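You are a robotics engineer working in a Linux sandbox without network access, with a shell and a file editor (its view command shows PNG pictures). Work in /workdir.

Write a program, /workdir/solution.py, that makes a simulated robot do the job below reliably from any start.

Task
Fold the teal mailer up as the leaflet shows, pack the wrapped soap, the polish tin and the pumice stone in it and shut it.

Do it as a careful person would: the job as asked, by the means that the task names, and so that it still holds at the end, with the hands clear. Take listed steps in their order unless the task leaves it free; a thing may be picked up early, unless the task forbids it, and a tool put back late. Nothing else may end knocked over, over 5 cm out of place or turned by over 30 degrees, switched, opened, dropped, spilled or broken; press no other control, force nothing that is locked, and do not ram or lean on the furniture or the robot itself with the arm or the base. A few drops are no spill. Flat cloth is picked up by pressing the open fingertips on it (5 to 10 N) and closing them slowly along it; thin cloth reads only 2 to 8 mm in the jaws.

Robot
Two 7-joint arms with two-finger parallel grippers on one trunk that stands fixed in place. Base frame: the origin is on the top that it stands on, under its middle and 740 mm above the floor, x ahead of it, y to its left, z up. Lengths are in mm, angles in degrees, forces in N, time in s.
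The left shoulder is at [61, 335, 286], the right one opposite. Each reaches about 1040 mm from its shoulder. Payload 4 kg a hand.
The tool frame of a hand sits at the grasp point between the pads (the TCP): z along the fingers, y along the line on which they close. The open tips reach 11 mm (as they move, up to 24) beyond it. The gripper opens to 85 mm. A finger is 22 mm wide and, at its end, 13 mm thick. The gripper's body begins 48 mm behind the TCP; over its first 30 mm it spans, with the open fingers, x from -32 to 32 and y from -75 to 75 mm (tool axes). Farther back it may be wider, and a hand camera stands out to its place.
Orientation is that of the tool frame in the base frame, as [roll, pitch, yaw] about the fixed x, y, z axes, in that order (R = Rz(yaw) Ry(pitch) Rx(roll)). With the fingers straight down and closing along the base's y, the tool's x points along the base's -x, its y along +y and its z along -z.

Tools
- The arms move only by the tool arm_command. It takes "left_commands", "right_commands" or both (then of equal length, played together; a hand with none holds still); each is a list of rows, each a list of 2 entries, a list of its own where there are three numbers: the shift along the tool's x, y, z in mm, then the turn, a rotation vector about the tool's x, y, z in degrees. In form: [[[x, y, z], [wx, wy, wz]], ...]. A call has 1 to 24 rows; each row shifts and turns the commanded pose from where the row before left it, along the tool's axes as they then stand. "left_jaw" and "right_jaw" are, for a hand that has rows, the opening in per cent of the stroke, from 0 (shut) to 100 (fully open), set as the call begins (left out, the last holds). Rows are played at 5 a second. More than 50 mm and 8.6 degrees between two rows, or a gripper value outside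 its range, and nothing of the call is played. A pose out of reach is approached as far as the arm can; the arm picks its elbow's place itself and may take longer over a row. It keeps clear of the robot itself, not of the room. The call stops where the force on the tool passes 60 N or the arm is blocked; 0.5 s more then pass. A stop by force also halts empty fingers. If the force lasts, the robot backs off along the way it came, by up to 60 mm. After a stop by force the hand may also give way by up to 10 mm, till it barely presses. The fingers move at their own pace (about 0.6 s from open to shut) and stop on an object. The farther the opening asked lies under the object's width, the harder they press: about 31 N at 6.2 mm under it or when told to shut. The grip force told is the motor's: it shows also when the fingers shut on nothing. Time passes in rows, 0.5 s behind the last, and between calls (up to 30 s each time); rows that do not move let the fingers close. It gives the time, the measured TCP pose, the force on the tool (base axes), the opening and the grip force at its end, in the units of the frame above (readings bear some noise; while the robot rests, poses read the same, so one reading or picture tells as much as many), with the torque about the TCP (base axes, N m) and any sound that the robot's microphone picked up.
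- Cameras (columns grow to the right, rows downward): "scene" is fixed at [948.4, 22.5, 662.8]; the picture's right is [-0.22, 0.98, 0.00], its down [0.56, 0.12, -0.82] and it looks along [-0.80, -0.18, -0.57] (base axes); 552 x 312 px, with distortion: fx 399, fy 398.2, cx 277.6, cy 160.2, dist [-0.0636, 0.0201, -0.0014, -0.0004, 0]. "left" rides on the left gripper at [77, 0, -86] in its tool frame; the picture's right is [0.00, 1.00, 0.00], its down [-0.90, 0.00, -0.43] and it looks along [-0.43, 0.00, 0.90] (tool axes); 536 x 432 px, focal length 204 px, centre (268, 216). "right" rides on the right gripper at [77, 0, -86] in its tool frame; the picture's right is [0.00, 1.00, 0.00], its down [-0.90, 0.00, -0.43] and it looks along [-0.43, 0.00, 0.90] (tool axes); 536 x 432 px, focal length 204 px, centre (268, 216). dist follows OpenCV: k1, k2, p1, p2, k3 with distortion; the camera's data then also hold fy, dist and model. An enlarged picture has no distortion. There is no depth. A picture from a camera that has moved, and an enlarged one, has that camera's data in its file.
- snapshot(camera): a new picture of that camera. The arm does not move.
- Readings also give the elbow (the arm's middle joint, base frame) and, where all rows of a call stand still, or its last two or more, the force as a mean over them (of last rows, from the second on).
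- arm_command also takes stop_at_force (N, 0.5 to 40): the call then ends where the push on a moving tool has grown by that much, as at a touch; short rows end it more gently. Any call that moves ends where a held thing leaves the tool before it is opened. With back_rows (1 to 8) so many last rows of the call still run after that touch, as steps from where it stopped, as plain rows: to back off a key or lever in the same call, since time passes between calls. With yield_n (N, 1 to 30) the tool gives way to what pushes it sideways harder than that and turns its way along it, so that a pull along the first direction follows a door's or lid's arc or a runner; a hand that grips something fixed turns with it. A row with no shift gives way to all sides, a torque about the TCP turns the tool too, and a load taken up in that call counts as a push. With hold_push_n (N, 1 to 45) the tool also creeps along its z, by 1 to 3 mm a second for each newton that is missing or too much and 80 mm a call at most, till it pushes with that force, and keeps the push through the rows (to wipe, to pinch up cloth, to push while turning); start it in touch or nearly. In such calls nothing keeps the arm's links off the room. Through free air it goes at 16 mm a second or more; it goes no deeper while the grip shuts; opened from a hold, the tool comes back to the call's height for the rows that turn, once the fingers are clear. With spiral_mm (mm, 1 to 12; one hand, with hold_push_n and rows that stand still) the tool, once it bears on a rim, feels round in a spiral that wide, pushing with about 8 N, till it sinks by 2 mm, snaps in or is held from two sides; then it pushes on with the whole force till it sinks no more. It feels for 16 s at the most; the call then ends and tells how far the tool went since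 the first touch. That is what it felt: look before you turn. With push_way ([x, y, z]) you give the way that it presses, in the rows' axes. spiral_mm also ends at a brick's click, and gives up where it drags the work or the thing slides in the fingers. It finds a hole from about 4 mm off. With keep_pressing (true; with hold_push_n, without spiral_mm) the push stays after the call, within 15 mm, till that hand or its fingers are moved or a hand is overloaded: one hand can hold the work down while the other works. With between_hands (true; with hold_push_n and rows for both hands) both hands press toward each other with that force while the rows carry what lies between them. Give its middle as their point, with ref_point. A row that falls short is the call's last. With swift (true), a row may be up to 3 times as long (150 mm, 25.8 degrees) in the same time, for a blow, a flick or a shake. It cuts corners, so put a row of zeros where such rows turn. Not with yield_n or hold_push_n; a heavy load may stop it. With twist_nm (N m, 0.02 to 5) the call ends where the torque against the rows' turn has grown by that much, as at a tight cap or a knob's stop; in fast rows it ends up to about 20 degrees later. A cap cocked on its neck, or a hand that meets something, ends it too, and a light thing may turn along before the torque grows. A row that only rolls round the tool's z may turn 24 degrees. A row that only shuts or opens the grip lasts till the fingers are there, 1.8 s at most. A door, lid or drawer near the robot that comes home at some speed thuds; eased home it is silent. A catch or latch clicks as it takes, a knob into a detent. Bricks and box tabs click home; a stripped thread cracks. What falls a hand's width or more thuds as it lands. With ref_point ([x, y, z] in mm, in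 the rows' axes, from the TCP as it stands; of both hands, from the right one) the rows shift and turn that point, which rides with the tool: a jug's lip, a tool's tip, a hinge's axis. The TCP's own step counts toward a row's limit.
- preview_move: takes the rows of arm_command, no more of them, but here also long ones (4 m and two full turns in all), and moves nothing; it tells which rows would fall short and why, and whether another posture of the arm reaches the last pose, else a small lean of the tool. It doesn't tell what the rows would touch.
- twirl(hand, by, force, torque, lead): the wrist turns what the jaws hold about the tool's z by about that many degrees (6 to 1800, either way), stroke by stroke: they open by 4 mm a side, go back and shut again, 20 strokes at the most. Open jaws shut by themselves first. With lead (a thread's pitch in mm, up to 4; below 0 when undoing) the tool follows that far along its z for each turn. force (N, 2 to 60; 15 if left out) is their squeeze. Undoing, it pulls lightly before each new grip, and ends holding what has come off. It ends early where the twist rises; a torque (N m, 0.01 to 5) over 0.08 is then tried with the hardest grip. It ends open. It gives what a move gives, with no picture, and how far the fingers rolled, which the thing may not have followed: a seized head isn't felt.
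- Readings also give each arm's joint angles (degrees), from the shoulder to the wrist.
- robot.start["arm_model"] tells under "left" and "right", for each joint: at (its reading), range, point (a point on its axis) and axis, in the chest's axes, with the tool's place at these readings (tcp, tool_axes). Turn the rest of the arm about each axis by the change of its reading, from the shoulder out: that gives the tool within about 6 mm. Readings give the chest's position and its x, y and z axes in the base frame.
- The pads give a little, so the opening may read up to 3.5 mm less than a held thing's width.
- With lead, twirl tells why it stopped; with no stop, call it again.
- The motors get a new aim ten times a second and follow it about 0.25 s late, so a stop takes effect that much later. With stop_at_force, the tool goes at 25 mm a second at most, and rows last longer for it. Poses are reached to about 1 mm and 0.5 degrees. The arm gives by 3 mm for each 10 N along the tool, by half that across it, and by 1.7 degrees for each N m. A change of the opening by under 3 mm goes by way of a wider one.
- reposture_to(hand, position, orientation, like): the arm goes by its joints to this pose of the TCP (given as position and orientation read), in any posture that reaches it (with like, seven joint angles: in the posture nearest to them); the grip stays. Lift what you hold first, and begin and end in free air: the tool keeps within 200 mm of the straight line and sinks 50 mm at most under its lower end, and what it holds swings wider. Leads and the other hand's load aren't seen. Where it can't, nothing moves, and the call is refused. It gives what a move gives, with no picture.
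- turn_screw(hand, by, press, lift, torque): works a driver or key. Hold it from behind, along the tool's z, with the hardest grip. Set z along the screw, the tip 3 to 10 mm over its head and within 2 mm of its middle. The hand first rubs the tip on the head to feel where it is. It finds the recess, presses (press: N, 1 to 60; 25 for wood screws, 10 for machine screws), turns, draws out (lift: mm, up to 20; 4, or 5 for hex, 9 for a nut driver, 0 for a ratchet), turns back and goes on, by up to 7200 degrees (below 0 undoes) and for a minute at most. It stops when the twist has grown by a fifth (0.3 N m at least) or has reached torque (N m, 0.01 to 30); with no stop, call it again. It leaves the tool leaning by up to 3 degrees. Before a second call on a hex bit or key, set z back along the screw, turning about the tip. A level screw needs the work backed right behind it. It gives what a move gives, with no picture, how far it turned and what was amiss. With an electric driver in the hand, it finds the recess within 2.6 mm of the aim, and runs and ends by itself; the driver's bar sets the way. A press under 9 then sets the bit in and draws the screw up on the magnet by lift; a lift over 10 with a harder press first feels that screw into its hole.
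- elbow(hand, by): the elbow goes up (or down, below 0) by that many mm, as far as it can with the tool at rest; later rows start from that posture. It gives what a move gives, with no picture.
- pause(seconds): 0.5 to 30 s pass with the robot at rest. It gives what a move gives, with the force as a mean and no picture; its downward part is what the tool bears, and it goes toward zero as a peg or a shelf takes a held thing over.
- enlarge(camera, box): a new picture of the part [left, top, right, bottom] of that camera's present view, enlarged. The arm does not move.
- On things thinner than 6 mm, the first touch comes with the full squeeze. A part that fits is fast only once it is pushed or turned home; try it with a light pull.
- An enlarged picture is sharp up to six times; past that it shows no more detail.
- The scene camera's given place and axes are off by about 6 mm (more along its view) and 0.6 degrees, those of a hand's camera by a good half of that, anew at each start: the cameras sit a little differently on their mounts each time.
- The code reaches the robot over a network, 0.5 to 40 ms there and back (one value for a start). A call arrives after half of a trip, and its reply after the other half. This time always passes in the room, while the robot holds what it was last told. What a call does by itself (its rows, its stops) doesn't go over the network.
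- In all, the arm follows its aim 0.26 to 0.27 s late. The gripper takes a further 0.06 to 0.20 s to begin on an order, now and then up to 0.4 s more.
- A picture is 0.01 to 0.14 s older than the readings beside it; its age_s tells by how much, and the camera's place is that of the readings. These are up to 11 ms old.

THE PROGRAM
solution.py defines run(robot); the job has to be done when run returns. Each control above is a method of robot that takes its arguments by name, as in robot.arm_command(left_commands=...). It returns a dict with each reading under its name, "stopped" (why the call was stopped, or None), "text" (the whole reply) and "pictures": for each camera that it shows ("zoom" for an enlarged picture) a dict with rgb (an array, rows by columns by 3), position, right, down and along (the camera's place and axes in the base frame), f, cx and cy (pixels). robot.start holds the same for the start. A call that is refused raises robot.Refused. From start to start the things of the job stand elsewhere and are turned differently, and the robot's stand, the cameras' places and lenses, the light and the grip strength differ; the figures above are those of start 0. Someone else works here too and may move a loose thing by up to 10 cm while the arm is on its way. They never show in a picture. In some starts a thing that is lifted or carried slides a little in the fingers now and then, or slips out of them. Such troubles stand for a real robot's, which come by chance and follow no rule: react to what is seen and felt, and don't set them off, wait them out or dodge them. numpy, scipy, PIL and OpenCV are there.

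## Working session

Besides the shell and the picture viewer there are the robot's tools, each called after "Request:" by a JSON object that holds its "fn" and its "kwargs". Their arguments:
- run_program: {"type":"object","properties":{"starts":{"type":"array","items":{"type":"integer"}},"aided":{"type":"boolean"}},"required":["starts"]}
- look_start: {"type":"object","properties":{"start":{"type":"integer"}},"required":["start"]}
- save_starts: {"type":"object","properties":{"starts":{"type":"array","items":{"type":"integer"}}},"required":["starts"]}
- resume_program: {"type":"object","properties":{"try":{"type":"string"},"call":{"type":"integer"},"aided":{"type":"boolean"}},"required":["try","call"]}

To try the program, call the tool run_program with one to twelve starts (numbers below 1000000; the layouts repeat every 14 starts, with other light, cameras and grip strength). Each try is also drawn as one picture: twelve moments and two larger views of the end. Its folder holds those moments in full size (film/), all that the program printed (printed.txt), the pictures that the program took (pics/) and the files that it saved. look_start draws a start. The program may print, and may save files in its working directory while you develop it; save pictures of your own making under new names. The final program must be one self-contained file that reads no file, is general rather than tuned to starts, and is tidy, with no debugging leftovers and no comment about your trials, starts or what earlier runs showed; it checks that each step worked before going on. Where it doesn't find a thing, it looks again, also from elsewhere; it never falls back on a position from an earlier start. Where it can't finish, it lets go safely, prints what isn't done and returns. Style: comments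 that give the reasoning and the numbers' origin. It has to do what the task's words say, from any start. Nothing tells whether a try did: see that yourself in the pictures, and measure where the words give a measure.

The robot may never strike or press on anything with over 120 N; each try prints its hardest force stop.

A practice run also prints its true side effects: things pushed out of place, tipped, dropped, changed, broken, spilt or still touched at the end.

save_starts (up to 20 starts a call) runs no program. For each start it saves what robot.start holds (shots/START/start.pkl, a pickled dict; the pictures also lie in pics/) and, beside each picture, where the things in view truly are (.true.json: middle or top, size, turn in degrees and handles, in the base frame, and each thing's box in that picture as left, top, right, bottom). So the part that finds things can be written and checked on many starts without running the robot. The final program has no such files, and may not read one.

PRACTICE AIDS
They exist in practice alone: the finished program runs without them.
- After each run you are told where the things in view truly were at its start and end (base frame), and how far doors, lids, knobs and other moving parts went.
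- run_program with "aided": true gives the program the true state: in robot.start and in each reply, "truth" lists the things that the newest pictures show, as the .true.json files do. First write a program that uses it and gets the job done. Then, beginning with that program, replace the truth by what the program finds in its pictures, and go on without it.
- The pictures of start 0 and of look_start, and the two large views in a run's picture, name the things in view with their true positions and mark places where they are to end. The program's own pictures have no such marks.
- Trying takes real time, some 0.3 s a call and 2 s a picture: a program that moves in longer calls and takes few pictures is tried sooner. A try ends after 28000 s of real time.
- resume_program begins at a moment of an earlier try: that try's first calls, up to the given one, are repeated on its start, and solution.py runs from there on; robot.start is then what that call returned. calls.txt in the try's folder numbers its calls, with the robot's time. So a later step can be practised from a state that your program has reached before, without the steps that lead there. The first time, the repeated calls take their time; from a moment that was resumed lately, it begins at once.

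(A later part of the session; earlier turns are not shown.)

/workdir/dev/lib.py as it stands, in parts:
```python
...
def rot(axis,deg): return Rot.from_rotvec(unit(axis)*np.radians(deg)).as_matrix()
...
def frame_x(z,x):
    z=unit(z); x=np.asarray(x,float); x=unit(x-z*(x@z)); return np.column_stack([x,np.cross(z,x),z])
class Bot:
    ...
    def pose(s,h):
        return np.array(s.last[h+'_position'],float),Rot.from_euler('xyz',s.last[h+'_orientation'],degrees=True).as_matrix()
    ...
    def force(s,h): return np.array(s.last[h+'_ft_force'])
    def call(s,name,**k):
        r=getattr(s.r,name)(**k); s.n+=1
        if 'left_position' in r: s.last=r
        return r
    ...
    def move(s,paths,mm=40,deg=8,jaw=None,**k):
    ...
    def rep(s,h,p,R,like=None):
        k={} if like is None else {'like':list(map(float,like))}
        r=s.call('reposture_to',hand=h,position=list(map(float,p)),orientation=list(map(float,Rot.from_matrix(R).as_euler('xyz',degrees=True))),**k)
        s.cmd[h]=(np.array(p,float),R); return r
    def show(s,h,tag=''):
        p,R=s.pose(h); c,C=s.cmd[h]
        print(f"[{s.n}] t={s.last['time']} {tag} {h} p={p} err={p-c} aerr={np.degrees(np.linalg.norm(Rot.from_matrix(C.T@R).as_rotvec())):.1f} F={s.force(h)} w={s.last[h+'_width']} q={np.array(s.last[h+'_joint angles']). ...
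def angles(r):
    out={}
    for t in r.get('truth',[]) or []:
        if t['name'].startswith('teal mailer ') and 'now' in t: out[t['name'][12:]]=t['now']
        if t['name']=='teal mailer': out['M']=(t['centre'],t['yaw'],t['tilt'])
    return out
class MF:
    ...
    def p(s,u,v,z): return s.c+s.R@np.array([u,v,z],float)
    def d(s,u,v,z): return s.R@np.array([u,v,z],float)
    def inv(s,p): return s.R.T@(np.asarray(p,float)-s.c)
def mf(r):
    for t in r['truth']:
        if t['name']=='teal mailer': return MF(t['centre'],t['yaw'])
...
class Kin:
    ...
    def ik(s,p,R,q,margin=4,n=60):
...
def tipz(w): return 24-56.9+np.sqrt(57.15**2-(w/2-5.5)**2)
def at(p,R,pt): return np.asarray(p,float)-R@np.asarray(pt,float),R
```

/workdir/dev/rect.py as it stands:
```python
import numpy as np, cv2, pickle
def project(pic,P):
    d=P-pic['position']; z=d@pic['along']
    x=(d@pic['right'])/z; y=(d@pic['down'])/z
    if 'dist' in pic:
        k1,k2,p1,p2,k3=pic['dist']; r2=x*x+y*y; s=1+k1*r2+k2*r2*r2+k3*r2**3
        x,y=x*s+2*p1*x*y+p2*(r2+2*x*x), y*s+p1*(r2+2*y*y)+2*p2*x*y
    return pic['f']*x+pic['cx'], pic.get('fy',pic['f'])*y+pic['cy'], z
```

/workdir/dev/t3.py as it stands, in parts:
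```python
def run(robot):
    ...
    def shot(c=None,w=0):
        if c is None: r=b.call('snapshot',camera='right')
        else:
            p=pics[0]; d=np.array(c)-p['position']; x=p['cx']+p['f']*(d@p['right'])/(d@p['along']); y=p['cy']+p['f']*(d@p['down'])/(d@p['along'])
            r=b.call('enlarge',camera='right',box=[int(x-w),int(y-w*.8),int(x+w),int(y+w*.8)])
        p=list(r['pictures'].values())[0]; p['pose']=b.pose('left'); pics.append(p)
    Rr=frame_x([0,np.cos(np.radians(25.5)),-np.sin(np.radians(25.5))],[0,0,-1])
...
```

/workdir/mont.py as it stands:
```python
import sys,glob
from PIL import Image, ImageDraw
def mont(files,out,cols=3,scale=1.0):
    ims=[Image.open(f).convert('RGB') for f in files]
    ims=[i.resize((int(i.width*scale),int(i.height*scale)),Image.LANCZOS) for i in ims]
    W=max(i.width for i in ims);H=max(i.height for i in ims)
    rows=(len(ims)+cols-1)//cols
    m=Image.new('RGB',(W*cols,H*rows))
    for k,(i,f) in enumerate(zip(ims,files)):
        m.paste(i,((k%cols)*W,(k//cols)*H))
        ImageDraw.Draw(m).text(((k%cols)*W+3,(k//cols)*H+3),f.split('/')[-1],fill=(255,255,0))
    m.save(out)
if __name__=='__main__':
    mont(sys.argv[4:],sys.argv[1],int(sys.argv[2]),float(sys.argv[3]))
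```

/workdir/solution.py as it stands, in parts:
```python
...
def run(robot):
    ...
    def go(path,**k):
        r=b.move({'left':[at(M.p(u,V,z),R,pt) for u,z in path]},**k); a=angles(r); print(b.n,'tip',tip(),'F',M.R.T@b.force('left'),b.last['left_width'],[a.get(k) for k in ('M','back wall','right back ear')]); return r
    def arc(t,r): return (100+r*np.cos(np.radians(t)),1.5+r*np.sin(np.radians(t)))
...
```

```bash
cd /workdir
python3 - <<'EOF'
import sys,json; sys.path.insert(0,'dev')
from rect import *
half=[(0,-116.5),(99.5,-116.5),(100,-114),(126,-112.5),(151,-98),(151,-59.5),(100,-58),(164,-57),(164,-53),(229,-50),(229,50),(164,53),(164,57),(100,58),(151,59.5),(151,98),(126,112.5),(100,114),(92,118),(108,124),(126,141),(143,166),(143,201),(92,219),(92,226),(87,226),(87,265),(70,280),(0,280)]
out=np.array(half+[(-u,v) for u,v in half[::-1]])
tiles=[]
for i in (0,6,7,2,13,12,1,8,5):
    st=pickle.load(open(f'shots/{i}/start.pkl','rb'))
    s=.5
    y,x=np.meshgrid(np.arange(-750,450,1/s),np.arange(-300,600,1/s))
    P=np.stack([x,y,0*x],-1); p=st['pictures']['scene']
    a,b,z=project(p,P); im=cv2.remap(p['rgb'],a.astype('f4'),b.astype('f4'),cv2.INTER_CUBIC)
    px=lambda x,y:(int((y+750)*s),int((x+300)*s))
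    for c in ((60,330),(60,-330),(0,0)): cv2.circle(im,px(*c),int(48*s),(255,0,0),1)
    T={t['name']:t for c in('scene','left','right') for t in json.load(open(f'shots/{i}/pics/000_{c}.true.json'))['things']}
    m=T['teal mailer']; A=np.radians(m['yaw']); R=np.array([[np.cos(A),-np.sin(A)],[np.sin(A),np.cos(A)]])
    cv2.polylines(im,[np.array([px(*(R@q+m['centre'][:2])) for q in out])],True,(255,255,0),1)
    for n,t in T.items():
        if 'mailer' not in n: cv2.circle(im,px(*t['centre'][:2]),3,(255,0,255),-1)
    cv2.putText(im,str(i),(5,20),0,.7,(255,255,255),2); tiles.append(im)
cv2.imwrite('pics/m.png',np.vstack([np.hstack(tiles[k:k+3]) for k in (0,3,6)])[...,::-1])
EOF
```

```text
(no output)
```

View /workdir/pics/m.png

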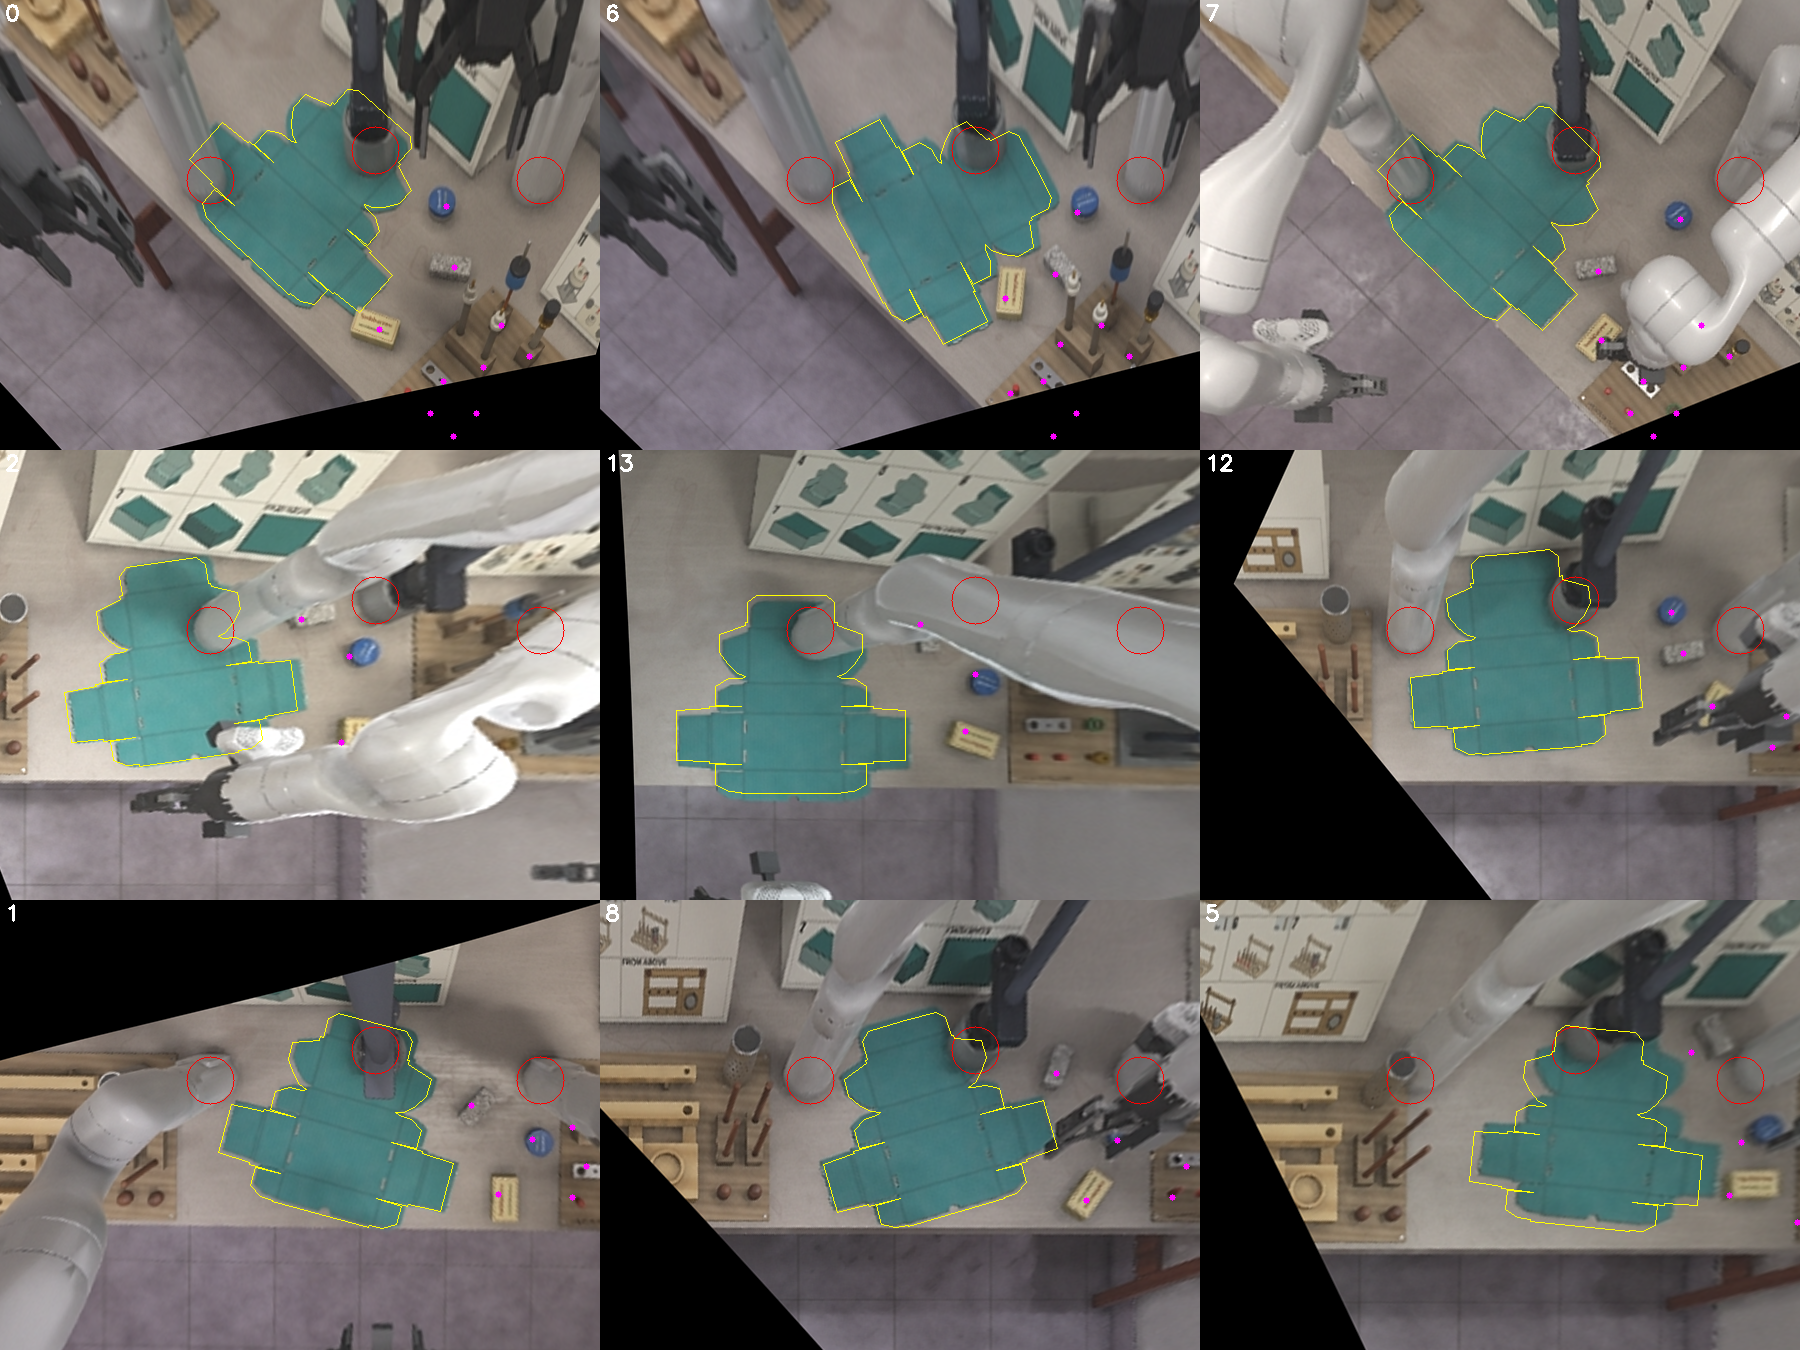

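```bash
cd /workdir; cat >> dev/lib.py <<'EOF'
def ab(r,*keys):
    a={''.join(w[0] for w in k.split()) if k!='M' else k:v for k,v in angles(r).items()}
    return ' '.join(f"{k}={a.get(k)}" for k in keys)
EOF
cat > dev/t2.py <<'EOF'
def run(robot):
    b=Bot(robot); M=mf(robot.start)
    def tool(lean,out): return M.R@rot([1,0,0],lean)@rot([0,1,0],out)@frame_x([0,0,-1],[0,-1,0])
    R=tool(20,0); pt=np.array([0,0,16.])
    def tip(): p,R=b.pose('left'); return M.inv(p+R@pt)
    def go(path,**k):
        r=b.move({'left':[at(M.p(*p),R,pt) for p in path]},**k); print(b.n,'tip',tip(),'F',M.R.T@b.force('left'),b.last['left_width'],b.last['left_grasp_force'],ab(r,'M','bw','rbe','l')); return r
    b.go('left',M.p(130,50,160))
    K=Kin(pickle.load(open('/workdir/shots/3/start.pkl','rb')),'left')
    q=np.array(b.last['left_joint angles']); q[6]-=180
    p=at(M.p(100,70,120),R,pt); b.rep('left',*p,like=K.ik(*p,q)); b.show('left')
    go([(100,70,100)],jaw={'left':35})
    go([(100,88,44)],mm=10)
    go([(100,88,44)]*4,jaw={'left':3})
    for t in (15,30,45,60,75,90):
        c,s=np.cos(np.radians(t)),np.sin(np.radians(t)); a,h=88-56.5,42.5
        R=tool(20+t*25/90,0)
        go([(100,56.5+a*c-h*s,1.5+a*s+h*c)],mm=3)
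        if t in(30,90): b.call('snapshot',camera='scene')
    b.call('snapshot',camera='right')
EOF
./mk dev/lib.py dev/t2.py
```

```text
built
```

Request:
{"fn": "resume_program", "kwargs": {"try": "runs/013_start3", "call": 25, "aided": true}}

```text
start 3: the program ran to its end; ended at 116 s after 14 calls; force stops 0; side effects: set box is still touched; set box flap is still touched; set box right back ear is still touched; picture: runs/014_start3/film.png
truly, at the start (base frame, mm): teal mailer middle [266.0, -64.0, 2.0], turned 79.0 degrees; wrapped soap middle [292.0, 239.0, 9.0], turned -12.0 degrees; teal mailer inside top [263.0, -63.0, 3.0], turned 79.0 degrees; polish tin middle [206.0, 323.0, 9.0], turned -16.0 degrees; pumice stone middle [157.0, 201.0, 9.0], turned 19.0 degrees; teal mailer right front ear middle [375.0, 42.0, 2.0], turned to -0.0 degrees (shut 90.0, open 0.0); teal mailer front wall middle [352.0, -81.0, 2.0], turned to -0.0 degrees (shut 90.0, open 0.0); teal mailer right outer wall middle [292.0, 67.0, 2.0], turned to 0.0 degrees (shut 90.0, open 0.0); teal mailer right wall top middle [299.0, 100.0, 2.0], turned to 0.0 degrees (shut 90.0, open 0.0); teal mailer right inner wall middle [306.0, 133.0, 2.0], turned to 0.0 degrees (shut 90.0, open 0.0); teal mailer right back ear middle [207.0, 75.0, 2.0], turned to 0.0 degrees (shut 90.0, open 0.0); teal mailer back wall middle [181.0, -47.0, 2.0], turned to -0.0 degrees (shut 90.0, open 0.0); teal mailer left front ear middle [326.0, -203.0, 2.0], turned to -0.0 degrees (shut 90.0, open 0.0); terminal cap middle [295.0, 395.0, 13.0], turned 90.0 degrees; teal mailer left outer wall middle [240.0, -196.0, 2.0], turned to -0.0 degrees (shut 90.0, open 0.0);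 terminal cap middle [295.0, 450.0, 13.0], turned 90.0 degrees
truly, at the end (base frame, mm): teal mailer middle [282.0, -70.0, 2.0], turned 69.0 degrees; wrapped soap middle [292.0, 239.0, 9.0], turned -12.0 degrees; teal mailer inside top [279.0, -68.0, 3.0], turned 69.0 degrees; polish tin middle [206.0, 323.0, 9.0], turned -16.0 degrees; pumice stone middle [157.0, 201.0, 9.0], turned 19.0 degrees; teal mailer right back ear middle [249.0, 49.0, 36.0], turned to 91.3 degrees (shut 90.0, open 0.0); teal mailer left outer wall middle [235.0, -195.0, 2.0], turned to 0.8 degrees (shut 90.0, open 0.0); teal mailer right outer wall middle [330.0, 55.0, 2.0], turned to 0.1 degrees (shut 90.0, open 0.0); teal mailer left back ear middle [160.0, -157.0, 14.0], turned to 0.7 degrees (shut 90.0, open 0.0); teal mailer right wall top middle [342.0, 87.0, 2.0], turned to -0.0 degrees (shut 90.0, open 0.0); teal mailer left wall top middle [223.0, -227.0, 2.0], turned to -0.0 degrees (shut 90.0, open 0.0); teal mailer left front ear middle [318.0, -217.0, 2.0], turned to 1.3 degrees (shut 90.0, open 0.0); teal mailer back wall middle [203.0, -40.0, 14.0], turned to 23.7 degrees (shut 90.0, open 0.0); teal mailer right inner wall middle [353.0, 118.0, 2.0], turned to -0.0 degrees (shut 90.0, open 0.0); teal mailer front wall middle [363.0, -101.0, 2.0], turned to 0.0 degrees (shut 90.0, open 0.0); teal mailer left inner wall middle [211.0, -258.0, 3.0], turned to -0.0 degrees (shut 90.0, open 0.0)
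truly, parts that move: teal mailer right front ear turns from 90 (shut) to 0 (open) degrees: -0 at the start, -0 to -0 on the way, -0 at the end; teal mailer front wall turns from 90 (shut) to 0 (open) degrees: -0 at the start, -0 to -0 on the way, 0 at the end; teal mailer right outer wall turns from 90 (shut) to 0 (open) degrees: 0 at the start, 0 to 0.1 on the way, 0.1 at the end; teal mailer right wall top turns from 90 (shut) to 0 (open) degrees: 0 at the start, 0 to 0 on the way, -0 at the end; teal mailer right inner wall turns from 90 (shut) to 0 (open) degrees: 0 at the start, 0 to 0 on the way, -0 at the end; teal mailer right back ear turns from 90 (shut) to 0 (open) degrees: 0 at the start, 0 to 171.1 on the way, 91.3 at the end; teal mailer back wall turns from 90 (shut) to 0 (open) degrees: -0 at the start, -0 to 23.7 on the way, 23.7 at the end; teal mailer left front ear turns from 90 (shut) to 0 (open) degrees: -0 at the start, -0 to 1.3 on the way, 1.3 at the end
[2] t=102.2  left p=[221.5  47.6 135.5] err=[-0.2  0.1  0.5] aerr=0.3 F=[-0.1  0.3  0.8] w=0.1 q=[  8.  45. -64. 109.  26.  62. -72.]
3 tip [100.   70.7  99.6] F [-0.4 -0.6  1. ] 29.9 0.0 M=([266.0, -63.0, 2.0], 79.0, 0) bw=0.0 rbe=91.4 l=None
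4 tip [101.4  88.3  43.8] F [-0.6  0.1 -1.3] 29.9 0.1 M=([266.0, -63.0, 2.0], 79.0, 0) bw=0.0 rbe=91.4 l=None
5 tip [100.8  88.4  44. ] F [-1.9  1.2 -0.5] 3.2 20.0 M=([266.0, -63.0, 2.0], 79.0, 0) bw=0.0 rbe=88.9 l=None
6 tip [102.7  79.3  49.4] F [ 1.8  4.2 -3.3] 3.2 20.3 M=([268.0, -62.0, 3.0], 77.0, 1) bw=4.7 rbe=89.9 l=None
7 tip [103.7  68.2  52.7] F [ 5.   7.4 -3.9] 4.0 20.8 M=([272.0, -64.0, 4.0], 75.0, 1) bw=9.0 rbe=90.3 l=None
9 tip [105.4  55.   52.2] F [ 6.6 10.4 -2.7] 5.4 22.4 M=([277.0, -66.0, 3.0], 73.0, 1) bw=13.3 rbe=90.2 l=None
10 tip [104.2  43.4  51.5] F [ 9.1 12.1  7.4] 6.8 23.6 M=([280.0, -68.0, 2.0], 71.0, 0) bw=17.7 rbe=93.2 l=None
11 tip [104.1  33.5  52.5] F [ 9.3 17.2 26.2] 6.8 24.5 M=([282.0, -70.0, 2.0], 69.0, 0) bw=23.3 rbe=92.5 l=None
12 tip [102.6  17.4  38.2] F [ 6.2  6.6 11.8] 6.8 12.2 M=([282.0, -70.0, 2.0], 69.0, 0) bw=23.7 rbe=91.5 l=None
```

```bash
cd /workdir; python3 mont.py pics/m.png 3 1.0 $(ls runs/014_start3/pics/*.png | tail -3)
```

```text
(no output)
```

View /workdir/pics/m.png

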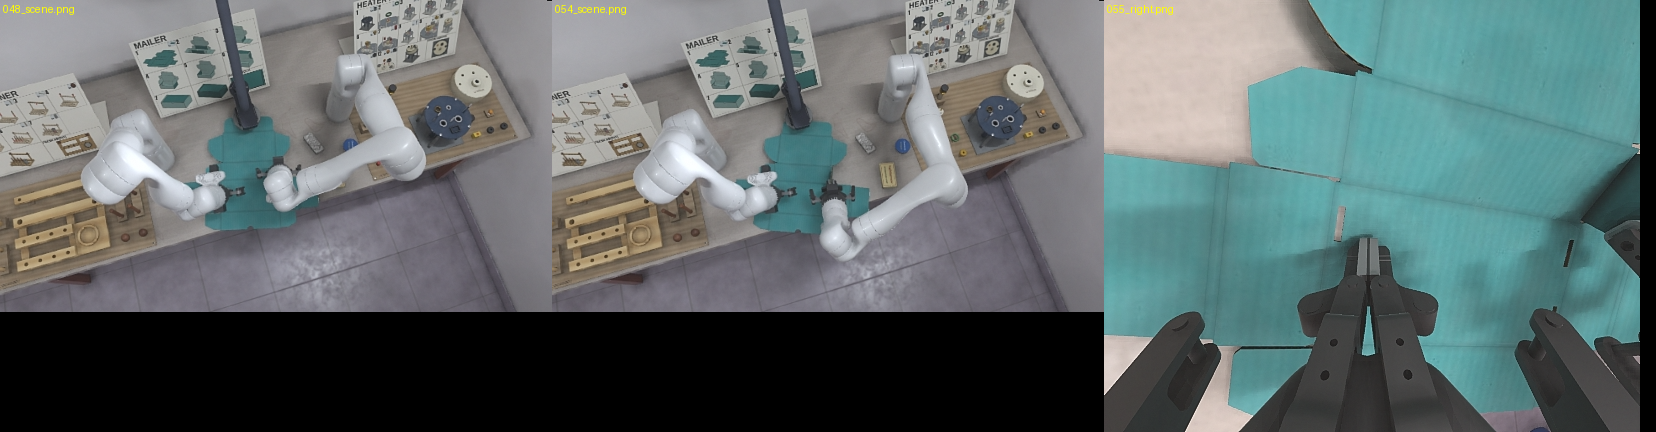

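```bash
cd /workdir; cat >> dev/lib.py <<'EOF'
def zoom(b,cam,P,mm,pic=None):
    p=pic or b.r.start['pictures'][cam]; d=np.array(P)-p['position']; z=d@p['along']; x=p['cx']+p['f']*(d@p['right'])/z; y=p['cy']+p['f']*(d@p['down'])/z
    w=mm*p['f']/z; H,W=p['rgb'].shape[:2]; h=w*H/W
    return b.call('enlarge',camera=cam,box=[int(max(0,x-w)),int(max(0,y-h)),int(min(W,x+w)),int(min(H,y+h))])
def st0(n): return pickle.load(open(f'/workdir/shots/{n}/start.pkl','rb'))
EOF
cat > dev/t2.py <<'EOF'
def run(robot):
    b=Bot(robot); M=mf(robot.start)
    def tool(lean,out): return M.R@rot([1,0,0],lean)@rot([0,1,0],out)@frame_x([0,0,-1],[0,-1,0])
    R=tool(-5,0); pt=np.array([0,0,16.])
    def tip(): p,R=b.pose('left'); return M.inv(p+R@pt)
    def go(path,**k):
        r=b.move({'left':[at(M.p(*p),R,pt) for p in path]},**k); print(b.n,'tip',tip(),'F',M.R.T@b.force('left'),b.last['left_width'],b.last['left_grasp_force'],ab(r,'M','bw','rbe','l')); return r
    go([(100.5,88,44)],mm=10)
    go([(100.5,88,44)]*4,jaw={'left':3})
    for t in (15,30,45,60,75):
        c,s=np.cos(np.radians(t)),np.sin(np.radians(t)); a,h=88-56.5,42.5
        R=tool(-5+t,0)
        go([(100.5,56.5+a*c-h*s,1.5+a*s+h*c)],mm=3,deg=3)
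        if t in(30,45,75): r=zoom(b,'scene',M.p(0,200,50),200,st0(3)['pictures']['scene']); print(angles(r))
EOF
./mk dev/lib.py dev/t2.py; cat runs/014_start3/calls.txt | tail -15
```

```text
built
25 91.7 s pause
26 92.8 s arm_command
27 102.2 s reposture_to
28 103.5 s arm_command
29 105.2 s arm_command
30 106.7 s arm_command
31 108.3 s arm_command
32 109.8 s arm_command
33 109.8 s snapshot
34 111.4 s arm_command
35 112.9 s arm_command
36 114.5 s arm_command
37 116.0 s arm_command
38 116.0 s snapshot
39 116.0 s snapshot
```

Request:
{"fn": "resume_program", "kwargs": {"try": "runs/014_start3", "call": 28, "aided": true}}

```text
start 3: the program ran to its end; ended at 116 s after 10 calls; force stops 0; side effects: set box is still touched; set box front is still touched; set box right front ear is still touched; set box flap is still touched; set box right back ear is still touched; picture: runs/015_start3/film.png
truly, at the start (base frame, mm): teal mailer middle [266.0, -64.0, 2.0], turned 79.0 degrees; wrapped soap middle [292.0, 239.0, 9.0], turned -12.0 degrees; teal mailer inside top [263.0, -63.0, 3.0], turned 79.0 degrees; polish tin middle [206.0, 323.0, 9.0], turned -16.0 degrees; pumice stone middle [157.0, 201.0, 9.0], turned 19.0 degrees; teal mailer right front ear middle [375.0, 42.0, 2.0], turned to -0.0 degrees (shut 90.0, open 0.0); teal mailer front wall middle [352.0, -81.0, 2.0], turned to -0.0 degrees (shut 90.0, open 0.0); teal mailer right outer wall middle [292.0, 67.0, 2.0], turned to 0.0 degrees (shut 90.0, open 0.0); teal mailer right wall top middle [299.0, 100.0, 2.0], turned to 0.0 degrees (shut 90.0, open 0.0); teal mailer right inner wall middle [306.0, 133.0, 2.0], turned to 0.0 degrees (shut 90.0, open 0.0); teal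 mailer right back ear middle [207.0, 75.0, 2.0], turned to 0.0 degrees (shut 90.0, open 0.0); teal mailer back wall middle [181.0, -47.0, 2.0], turned to -0.0 degrees (shut 90.0, open 0.0); teal mailer left front ear middle [326.0, -203.0, 2.0], turned to -0.0 degrees (shut 90.0, open 0.0); terminal cap middle [295.0, 395.0, 13.0], turned 90.0 degrees; teal mailer left outer wall middle [240.0, -196.0, 2.0], turned to -0.0 degrees (shut 90.0, open 0.0); terminal cap middle [295.0, 450.0, 13.0], turned 90.0 degrees
truly, at the end (base frame, mm): teal mailer middle [271.0, -63.0, 2.0], turned 76.0 degrees; wrapped soap middle [292.0, 239.0, 9.0], turned -12.0 degrees; teal mailer inside top [267.0, -62.0, 3.0], turned 76.0 degrees; polish tin middle [206.0, 323.0, 9.0], turned -16.0 degrees; pumice stone middle [157.0, 201.0, 9.0], turned 19.0 degrees; teal mailer right back ear middle [244.0, 47.0, 40.0], turned to 89.6 degrees (shut 90.0, open 0.0); teal mailer left outer wall middle [238.0, -193.0, 2.0], turned to 0.4 degrees (shut 90.0, open 0.0); teal mailer right outer wall middle [303.0, 67.0, 2.0], turned to 0.0 degrees (shut 90.0, open 0.0); teal mailer left back ear middle [170.0, -167.0, 26.0], turned to 0.0 degrees (shut 90.0, open 0.0); teal mailer right wall top middle [311.0, 100.0, 2.0], turned to -0.0 degrees (shut 90.0, open 0.0); teal mailer left wall top middle [230.0, -226.0, 2.0], turned to -0.0 degrees (shut 90.0, open 0.0); teal mailer back wall middle [199.0, -45.0, 27.0], turned to 55.5 degrees (shut 90.0, open 0.0); teal mailer left front ear middle [324.0, -205.0, 2.0], turned to 0.3 degrees (shut 90.0, open 0.0); teal mailer right inner wall middle [319.0, 132.0, 2.0], turned to -0.0 degrees (shut 90.0, open 0.0); teal mailer right front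 ear middle [384.0, 38.0, 2.0], turned to -0.0 degrees (shut 90.0, open 0.0); teal mailer front wall middle [355.0, -84.0, 2.0], turned to -0.0 degrees (shut 90.0, open 0.0)
truly, parts that move: teal mailer right front ear turns from 90 (shut) to 0 (open) degrees: -0 at the start, -0 to -0 on the way, -0 at the end; teal mailer front wall turns from 90 (shut) to 0 (open) degrees: -0 at the start, -0 to -0 on the way, -0 at the end; teal mailer right outer wall turns from 90 (shut) to 0 (open) degrees: 0 at the start, 0 to 0 on the way, 0 at the end; teal mailer right wall top turns from 90 (shut) to 0 (open) degrees: 0 at the start, 0 to 0 on the way, -0 at the end; teal mailer right inner wall turns from 90 (shut) to 0 (open) degrees: 0 at the start, 0 to 0 on the way, -0 at the end; teal mailer right back ear turns from 90 (shut) to 0 (open) degrees: 0 at the start, 0 to 91.4 on the way, 89.6 at the end; teal mailer back wall turns from 90 (shut) to 0 (open) degrees: -0 at the start, -0 to 55.5 on the way, 55.5 at the end; teal mailer left front ear turns from 90 (shut) to 0 (open) degrees: -0 at the start, -0 to 0.3 on the way, 0.3 at the end
1 tip [102.6  87.3  43.7] F [ 0.9  0.8 -0.6] 29.9 0.1 M=([266.0, -63.0, 2.0], 79.0, 0) bw=0.0 rbe=91.4 l=None
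2 tip [101.1  87.2  44. ] F [-2.2  0.2  0.6] 3.2 19.8 M=([266.0, -63.0, 2.0], 79.0, 0) bw=0.0 rbe=88.6 l=None
3 tip [101.1  75.8  49.9] F [-0.6  2.8 -3.2] 3.2 20.1 M=([266.0, -62.0, 2.0], 79.0, 0) bw=13.2 rbe=89.6 l=None
4 tip [102.6  65.5  52.9] F [ 1.4  5.4 -4.3] 3.2 19.7 M=([268.0, -62.0, 2.0], 77.0, 0) bw=19.1 rbe=90.3 l=None
{'M': ([268.0, -62.0, 2.0], 77.0, 0), 'right back ear': 90.3, 'left outer wall': 0.4, 'left back ear': 0.0, 'left wall top': -0.0, 'right outer wall': 0.0, 'left front ear': 0.3, 'back wall': 19.1, 'right wall top': -0.0, 'right lid wing': -0.0, 'front wall': 0.0, 'left inner wall': -0.0}
6 tip [103.6  52.5  54. ] F [ 1.9  7.  -0.6] 3.6 20.4 M=([271.0, -63.0, 2.0], 76.0, 0) bw=27.5 rbe=90.5 l=None
{'M': ([271.0, -63.0, 2.0], 76.0, 0), 'right back ear': 90.5, 'left outer wall': 0.4, 'right outer wall': 0.0, 'left back ear': 0.0, 'left wall top': -0.0, 'left front ear': 0.3, 'right wall top': -0.0, 'back wall': 27.5, 'right lid wing': -0.0, 'front wall': 0.0, 'left inner wall': -0.0}
8 tip [102.8  39.1  53.5] F [4.9 6.8 8.1] 4.0 20.2 M=([271.0, -63.0, 2.0], 76.0, 0) bw=41.5 rbe=90.9 l=None
9 tip [102.7  26.6  50.2] F [ 5.2  8.8 18.7] 3.7 20.4 M=([271.0, -63.0, 2.0], 76.0, 0) bw=55.5 rbe=89.6 l=None
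{'M': ([271.0, -63.0, 2.0], 76.0, 0), 'right back ear': 89.6, 'left outer wall': 0.4, 'right outer wall': 0.0, 'left back ear': 0.0, 'right wall top': -0.0, 'left wall top': -0.0, 'back wall': 55.5, 'left front ear': 0.3, 'right inner wall': -0.0, 'right front ear': -0.0, 'front wall': -0.0}
```

```bash
cd /workdir; python3 mont.py pics/m.png 3 1.0 $(ls runs/015_start3/pics/*.png | tail -3)
```

```text
(no output)
```

View /workdir/pics/m.png

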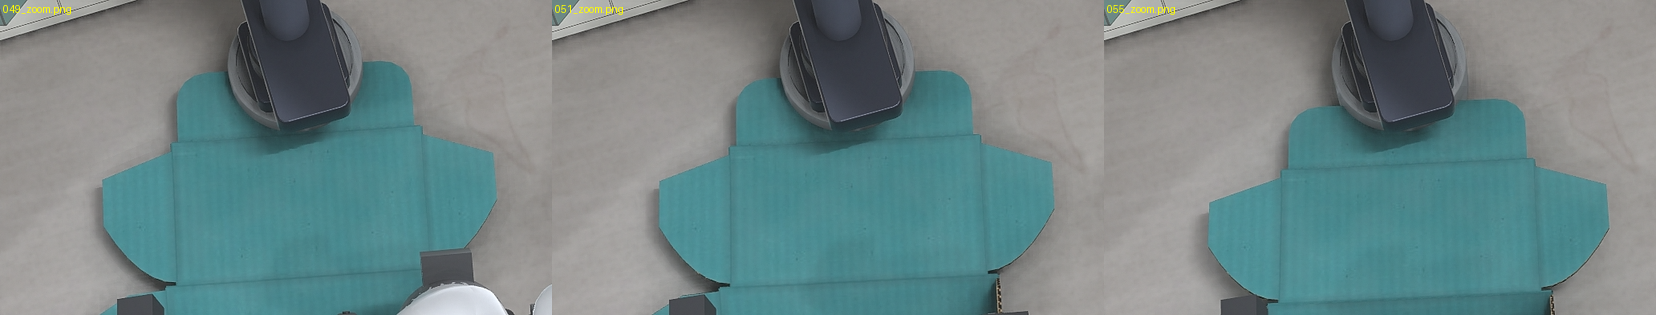

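```bash
cd /workdir; ls; cat dev/lib.py; ls dev runs
```

```text
__pycache__
dev
mk
mont.py
pics
runs
shots
solution.py
start0
import numpy as np, time, pickle, json
from scipy.spatial.transform import Rotation as Rot
np.set_printoptions(precision=1, suppress=True, linewidth=200)
def unit(v):
    v=np.asarray(v,float); return v/np.linalg.norm(v)
def rot(axis,deg): return Rot.from_rotvec(unit(axis)*np.radians(deg)).as_matrix()
def frame(z,y):
    z=unit(z); y=np.asarray(y,float); y=unit(y-z*(y@z)); return np.column_stack([np.cross(y,z),y,z])
def frame_x(z,x):
    z=unit(z); x=np.asarray(x,float); x=unit(x-z*(x@z)); return np.column_stack([x,np.cross(z,x),z])
class Bot:
    def __init__(s,robot):
        s.r=robot; s.last=robot.start; s.cmd={}; s.n=0
        for h in('left','right'): s.sync(h)
    def pose(s,h):
        return np.array(s.last[h+'_position'],float),Rot.from_euler('xyz',s.last[h+'_orientation'],degrees=True).as_matrix()
    def sync(s,h): s.cmd[h]=s.pose(h)
    def force(s,h): return np.array(s.last[h+'_ft_force'])
    def call(s,name,**k):
        r=getattr(s.r,name)(**k); s.n+=1
        if 'left_position' in r: s.last=r
        return r
    def rows(s,start,path,mm,deg):
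        p,R=start; out=[]
        for q,Q in path:
            q=np.asarray(q,float)
            w=Rot.from_matrix(R.T@Q).as_rotvec()
            n=max(1,int(np.ceil(max(np.linalg.norm(q-p)/mm,np.degrees(np.linalg.norm(w))/deg)-1e-9)))
            p0,R0=p,R
            for i in range(1,n+1):
                pi=p0+(q-p0)*i/n; Ri=R0@Rot.from_rotvec(w*i/n).as_matrix()
                out.append(([list(map(float,R.T@(pi-p))),list(map(float,np.degrees(w/n)))],(pi,Ri)))
                p,R=pi,Ri
        return out
    def move(s,paths,mm=40,deg=8,jaw=None,**k):
        rows={h:s.rows(s.cmd[h],p,mm,deg) for h,p in paths.items()}
        n=max(map(len,rows.values()))
        for h in rows:
            rows[h]+= [([[0,0,0],[0,0,0]],rows[h][-1][1])]*(n-len(rows[h]))
        for i in range(0,n,24):
            a={h+'_commands':[r[0] for r in v[i:i+24]] for h,v in rows.items()}
            if jaw and i==0:
                for h,j in jaw.items(): a[h+'_jaw']=float(j)
            r=s.call('arm_command',**a,**k)
            for h,v in rows.items(): s.cmd[h]=v[i:i+24][-1][1]
            if r['stopped']:
                print('  STOPPED',r['stopped'])
                for h in rows: s.sync(h)
                break
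        return r
    def go(s,h,p,R=None,jaw=None,**k):
        if R is None: R=s.cmd[h][1]
        return s.move({h:[(p,R)]},jaw=None if jaw is None else {h:jaw},**k)
    def jaw(s,h,j,n=2): return s.move({h:[s.cmd[h]]*n},jaw={h:j})
    def rep(s,h,p,R,like=None):
        k={} if like is None else {'like':list(map(float,like))}
        r=s.call('reposture_to',hand=h,position=list(map(float,p)),orientation=list(map(float,Rot.from_matrix(R).as_euler('xyz',degrees=True))),**k)
        s.cmd[h]=(np.array(p,float),R); return r
    def show(s,h,tag=''):
        p,R=s.pose(h); c,C=s.cmd[h]
        print(f"[{s.n}] t={s.last['time']} {tag} {h} p={p} err={p-c} aerr={np.degrees(np.linalg.norm(Rot.from_matrix(C.T@R).as_rotvec())):.1f} F={s.force(h)} w={s.last[h+'_width']} q={np.array(s.last[h+'_joint angles']).round(0)}")
def angles(r):
    out={}
    for t in r.get('truth',[]) or []:
        if t['name'].startswith('teal mailer ') and 'now' in t: out[t['name'][12:]]=t['now']
        if t['name']=='teal mailer': out['M']=(t['centre'],t['yaw'],t['tilt'])
    return out
class MF:
    def __init__(s,c,yaw):
        a=np.radians(yaw); s.c=np.array([c[0],c[1],0.]); s.R=rot([0,0,1],yaw)
    def p(s,u,v,z): return s.c+s.R@np.array([u,v,z],float)
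    def d(s,u,v,z): return s.R@np.array([u,v,z],float)
    def inv(s,p): return s.R.T@(np.asarray(p,float)-s.c)
def mf(r):
    for t in r['truth']:
        if t['name']=='teal mailer': return MF(t['centre'],t['yaw'])
def short(r):
    a=angles(r); return ' '.join(f"{''.join(w[0] for w in k.split())}={v}" for k,v in a.items())
class Kin:
    def __init__(s,start,h):
        m=start['arm_model'][h]; C=np.array(start['chest axes'],float).T; c=np.array(start['chest position'],float)
        s.at=np.array(m['at']); s.lo,s.hi=np.array(m['range']).T
        s.pt=np.array(m['point'])@C.T+c; s.ax=np.array([unit(a) for a in m['axis']])@C.T
        s.tcp=C@np.array(m['tcp'])+c; s.R=C@np.array(m['tool_axes']).T
        s.K=np.array([[[0,-z,y],[z,0,-x],[-y,x,0]] for x,y,z in s.ax]); s.K2=s.K@s.K
    def fk(s,q):
        a=np.radians(np.asarray(q)-s.at); E=np.eye(3)+np.sin(a)[:,None,None]*s.K+(1-np.cos(a))[:,None,None]*s.K2
        R=np.eye(3); t=np.zeros(3); P=np.empty((7,3)); A=np.empty((7,3))
        for i in range(7):
            P[i]=R@s.pt[i]+t; A[i]=R@s.ax[i]; R=R@E[i]; t=P[i]-R@s.pt[i]
        return R@s.tcp+t,R@s.R,P,A
    def ik(s,p,R,q,margin=4,n=60):
        q=np.array(q,float)
        for _ in range(n):
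            t,Q,P,A=s.fk(q); e=np.r_[p-t,300*Rot.from_matrix(R@Q.T).as_rotvec()]
            if np.linalg.norm(e)<1: return q
            J=np.vstack([np.cross(A,t-P).T,300*A.T]); free=np.ones(7,bool)
            for _ in range(3):
                Jf=J*free; d=np.degrees(Jf.T@np.linalg.solve(Jf@Jf.T+100*np.eye(6),e))
                hit=((q<=s.lo+margin)&(d<0))|((q>=s.hi-margin)&(d>0))
                if not hit.any(): break
                free&=~hit
            q=np.clip(q+d*min(1,20/max(abs(d).max(),1e-9)),s.lo+margin,s.hi-margin)
    def solve(s,p,R,n=30,seed=0):
        g=np.random.default_rng(seed); out=[]
        for _ in range(n):
            q=s.ik(np.asarray(p,float),R,g.uniform(s.lo*.8,s.hi*.8))
            if q is not None: out.append(q)
        return out
def tipz(w): return 24-56.9+np.sqrt(57.15**2-(w/2-5.5)**2)
def at(p,R,pt): return np.asarray(p,float)-R@np.asarray(pt,float),R
def ab(r,*keys):
    a={''.join(w[0] for w in k.split()) if k!='M' else k:v for k,v in angles(r).items()}
    return ' '.join(f"{k}={a.get(k)}" for k in keys)
def zoom(b,cam,P,mm,pic=None):
    p=pic or b.r.start['pictures'][cam]; d=np.array(P)-p['position']; z=d@p['along']; x=p['cx']+p['f']*(d@p['right'])/z; y=p['cy']+p['f']*(d@p['down'])/z
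    w=mm*p['f']/z; H,W=p['rgb'].shape[:2]; h=w*H/W
    return b.call('enlarge',camera=cam,box=[int(max(0,x-w)),int(max(0,y-h)),int(min(W,x+w)),int(min(H,y+h))])
def st0(n): return pickle.load(open(f'/workdir/shots/{n}/start.pkl','rb'))
dev:
lib.py
rect.py
t1.py
t2.py
t3.py

runs:
002_start1
003_start2
004_start2
005_start3
006_start3
007_start3
008_start3
009_start3
010_start3
011_start3
012_start3
013_start3
014_start3
015_start3
```

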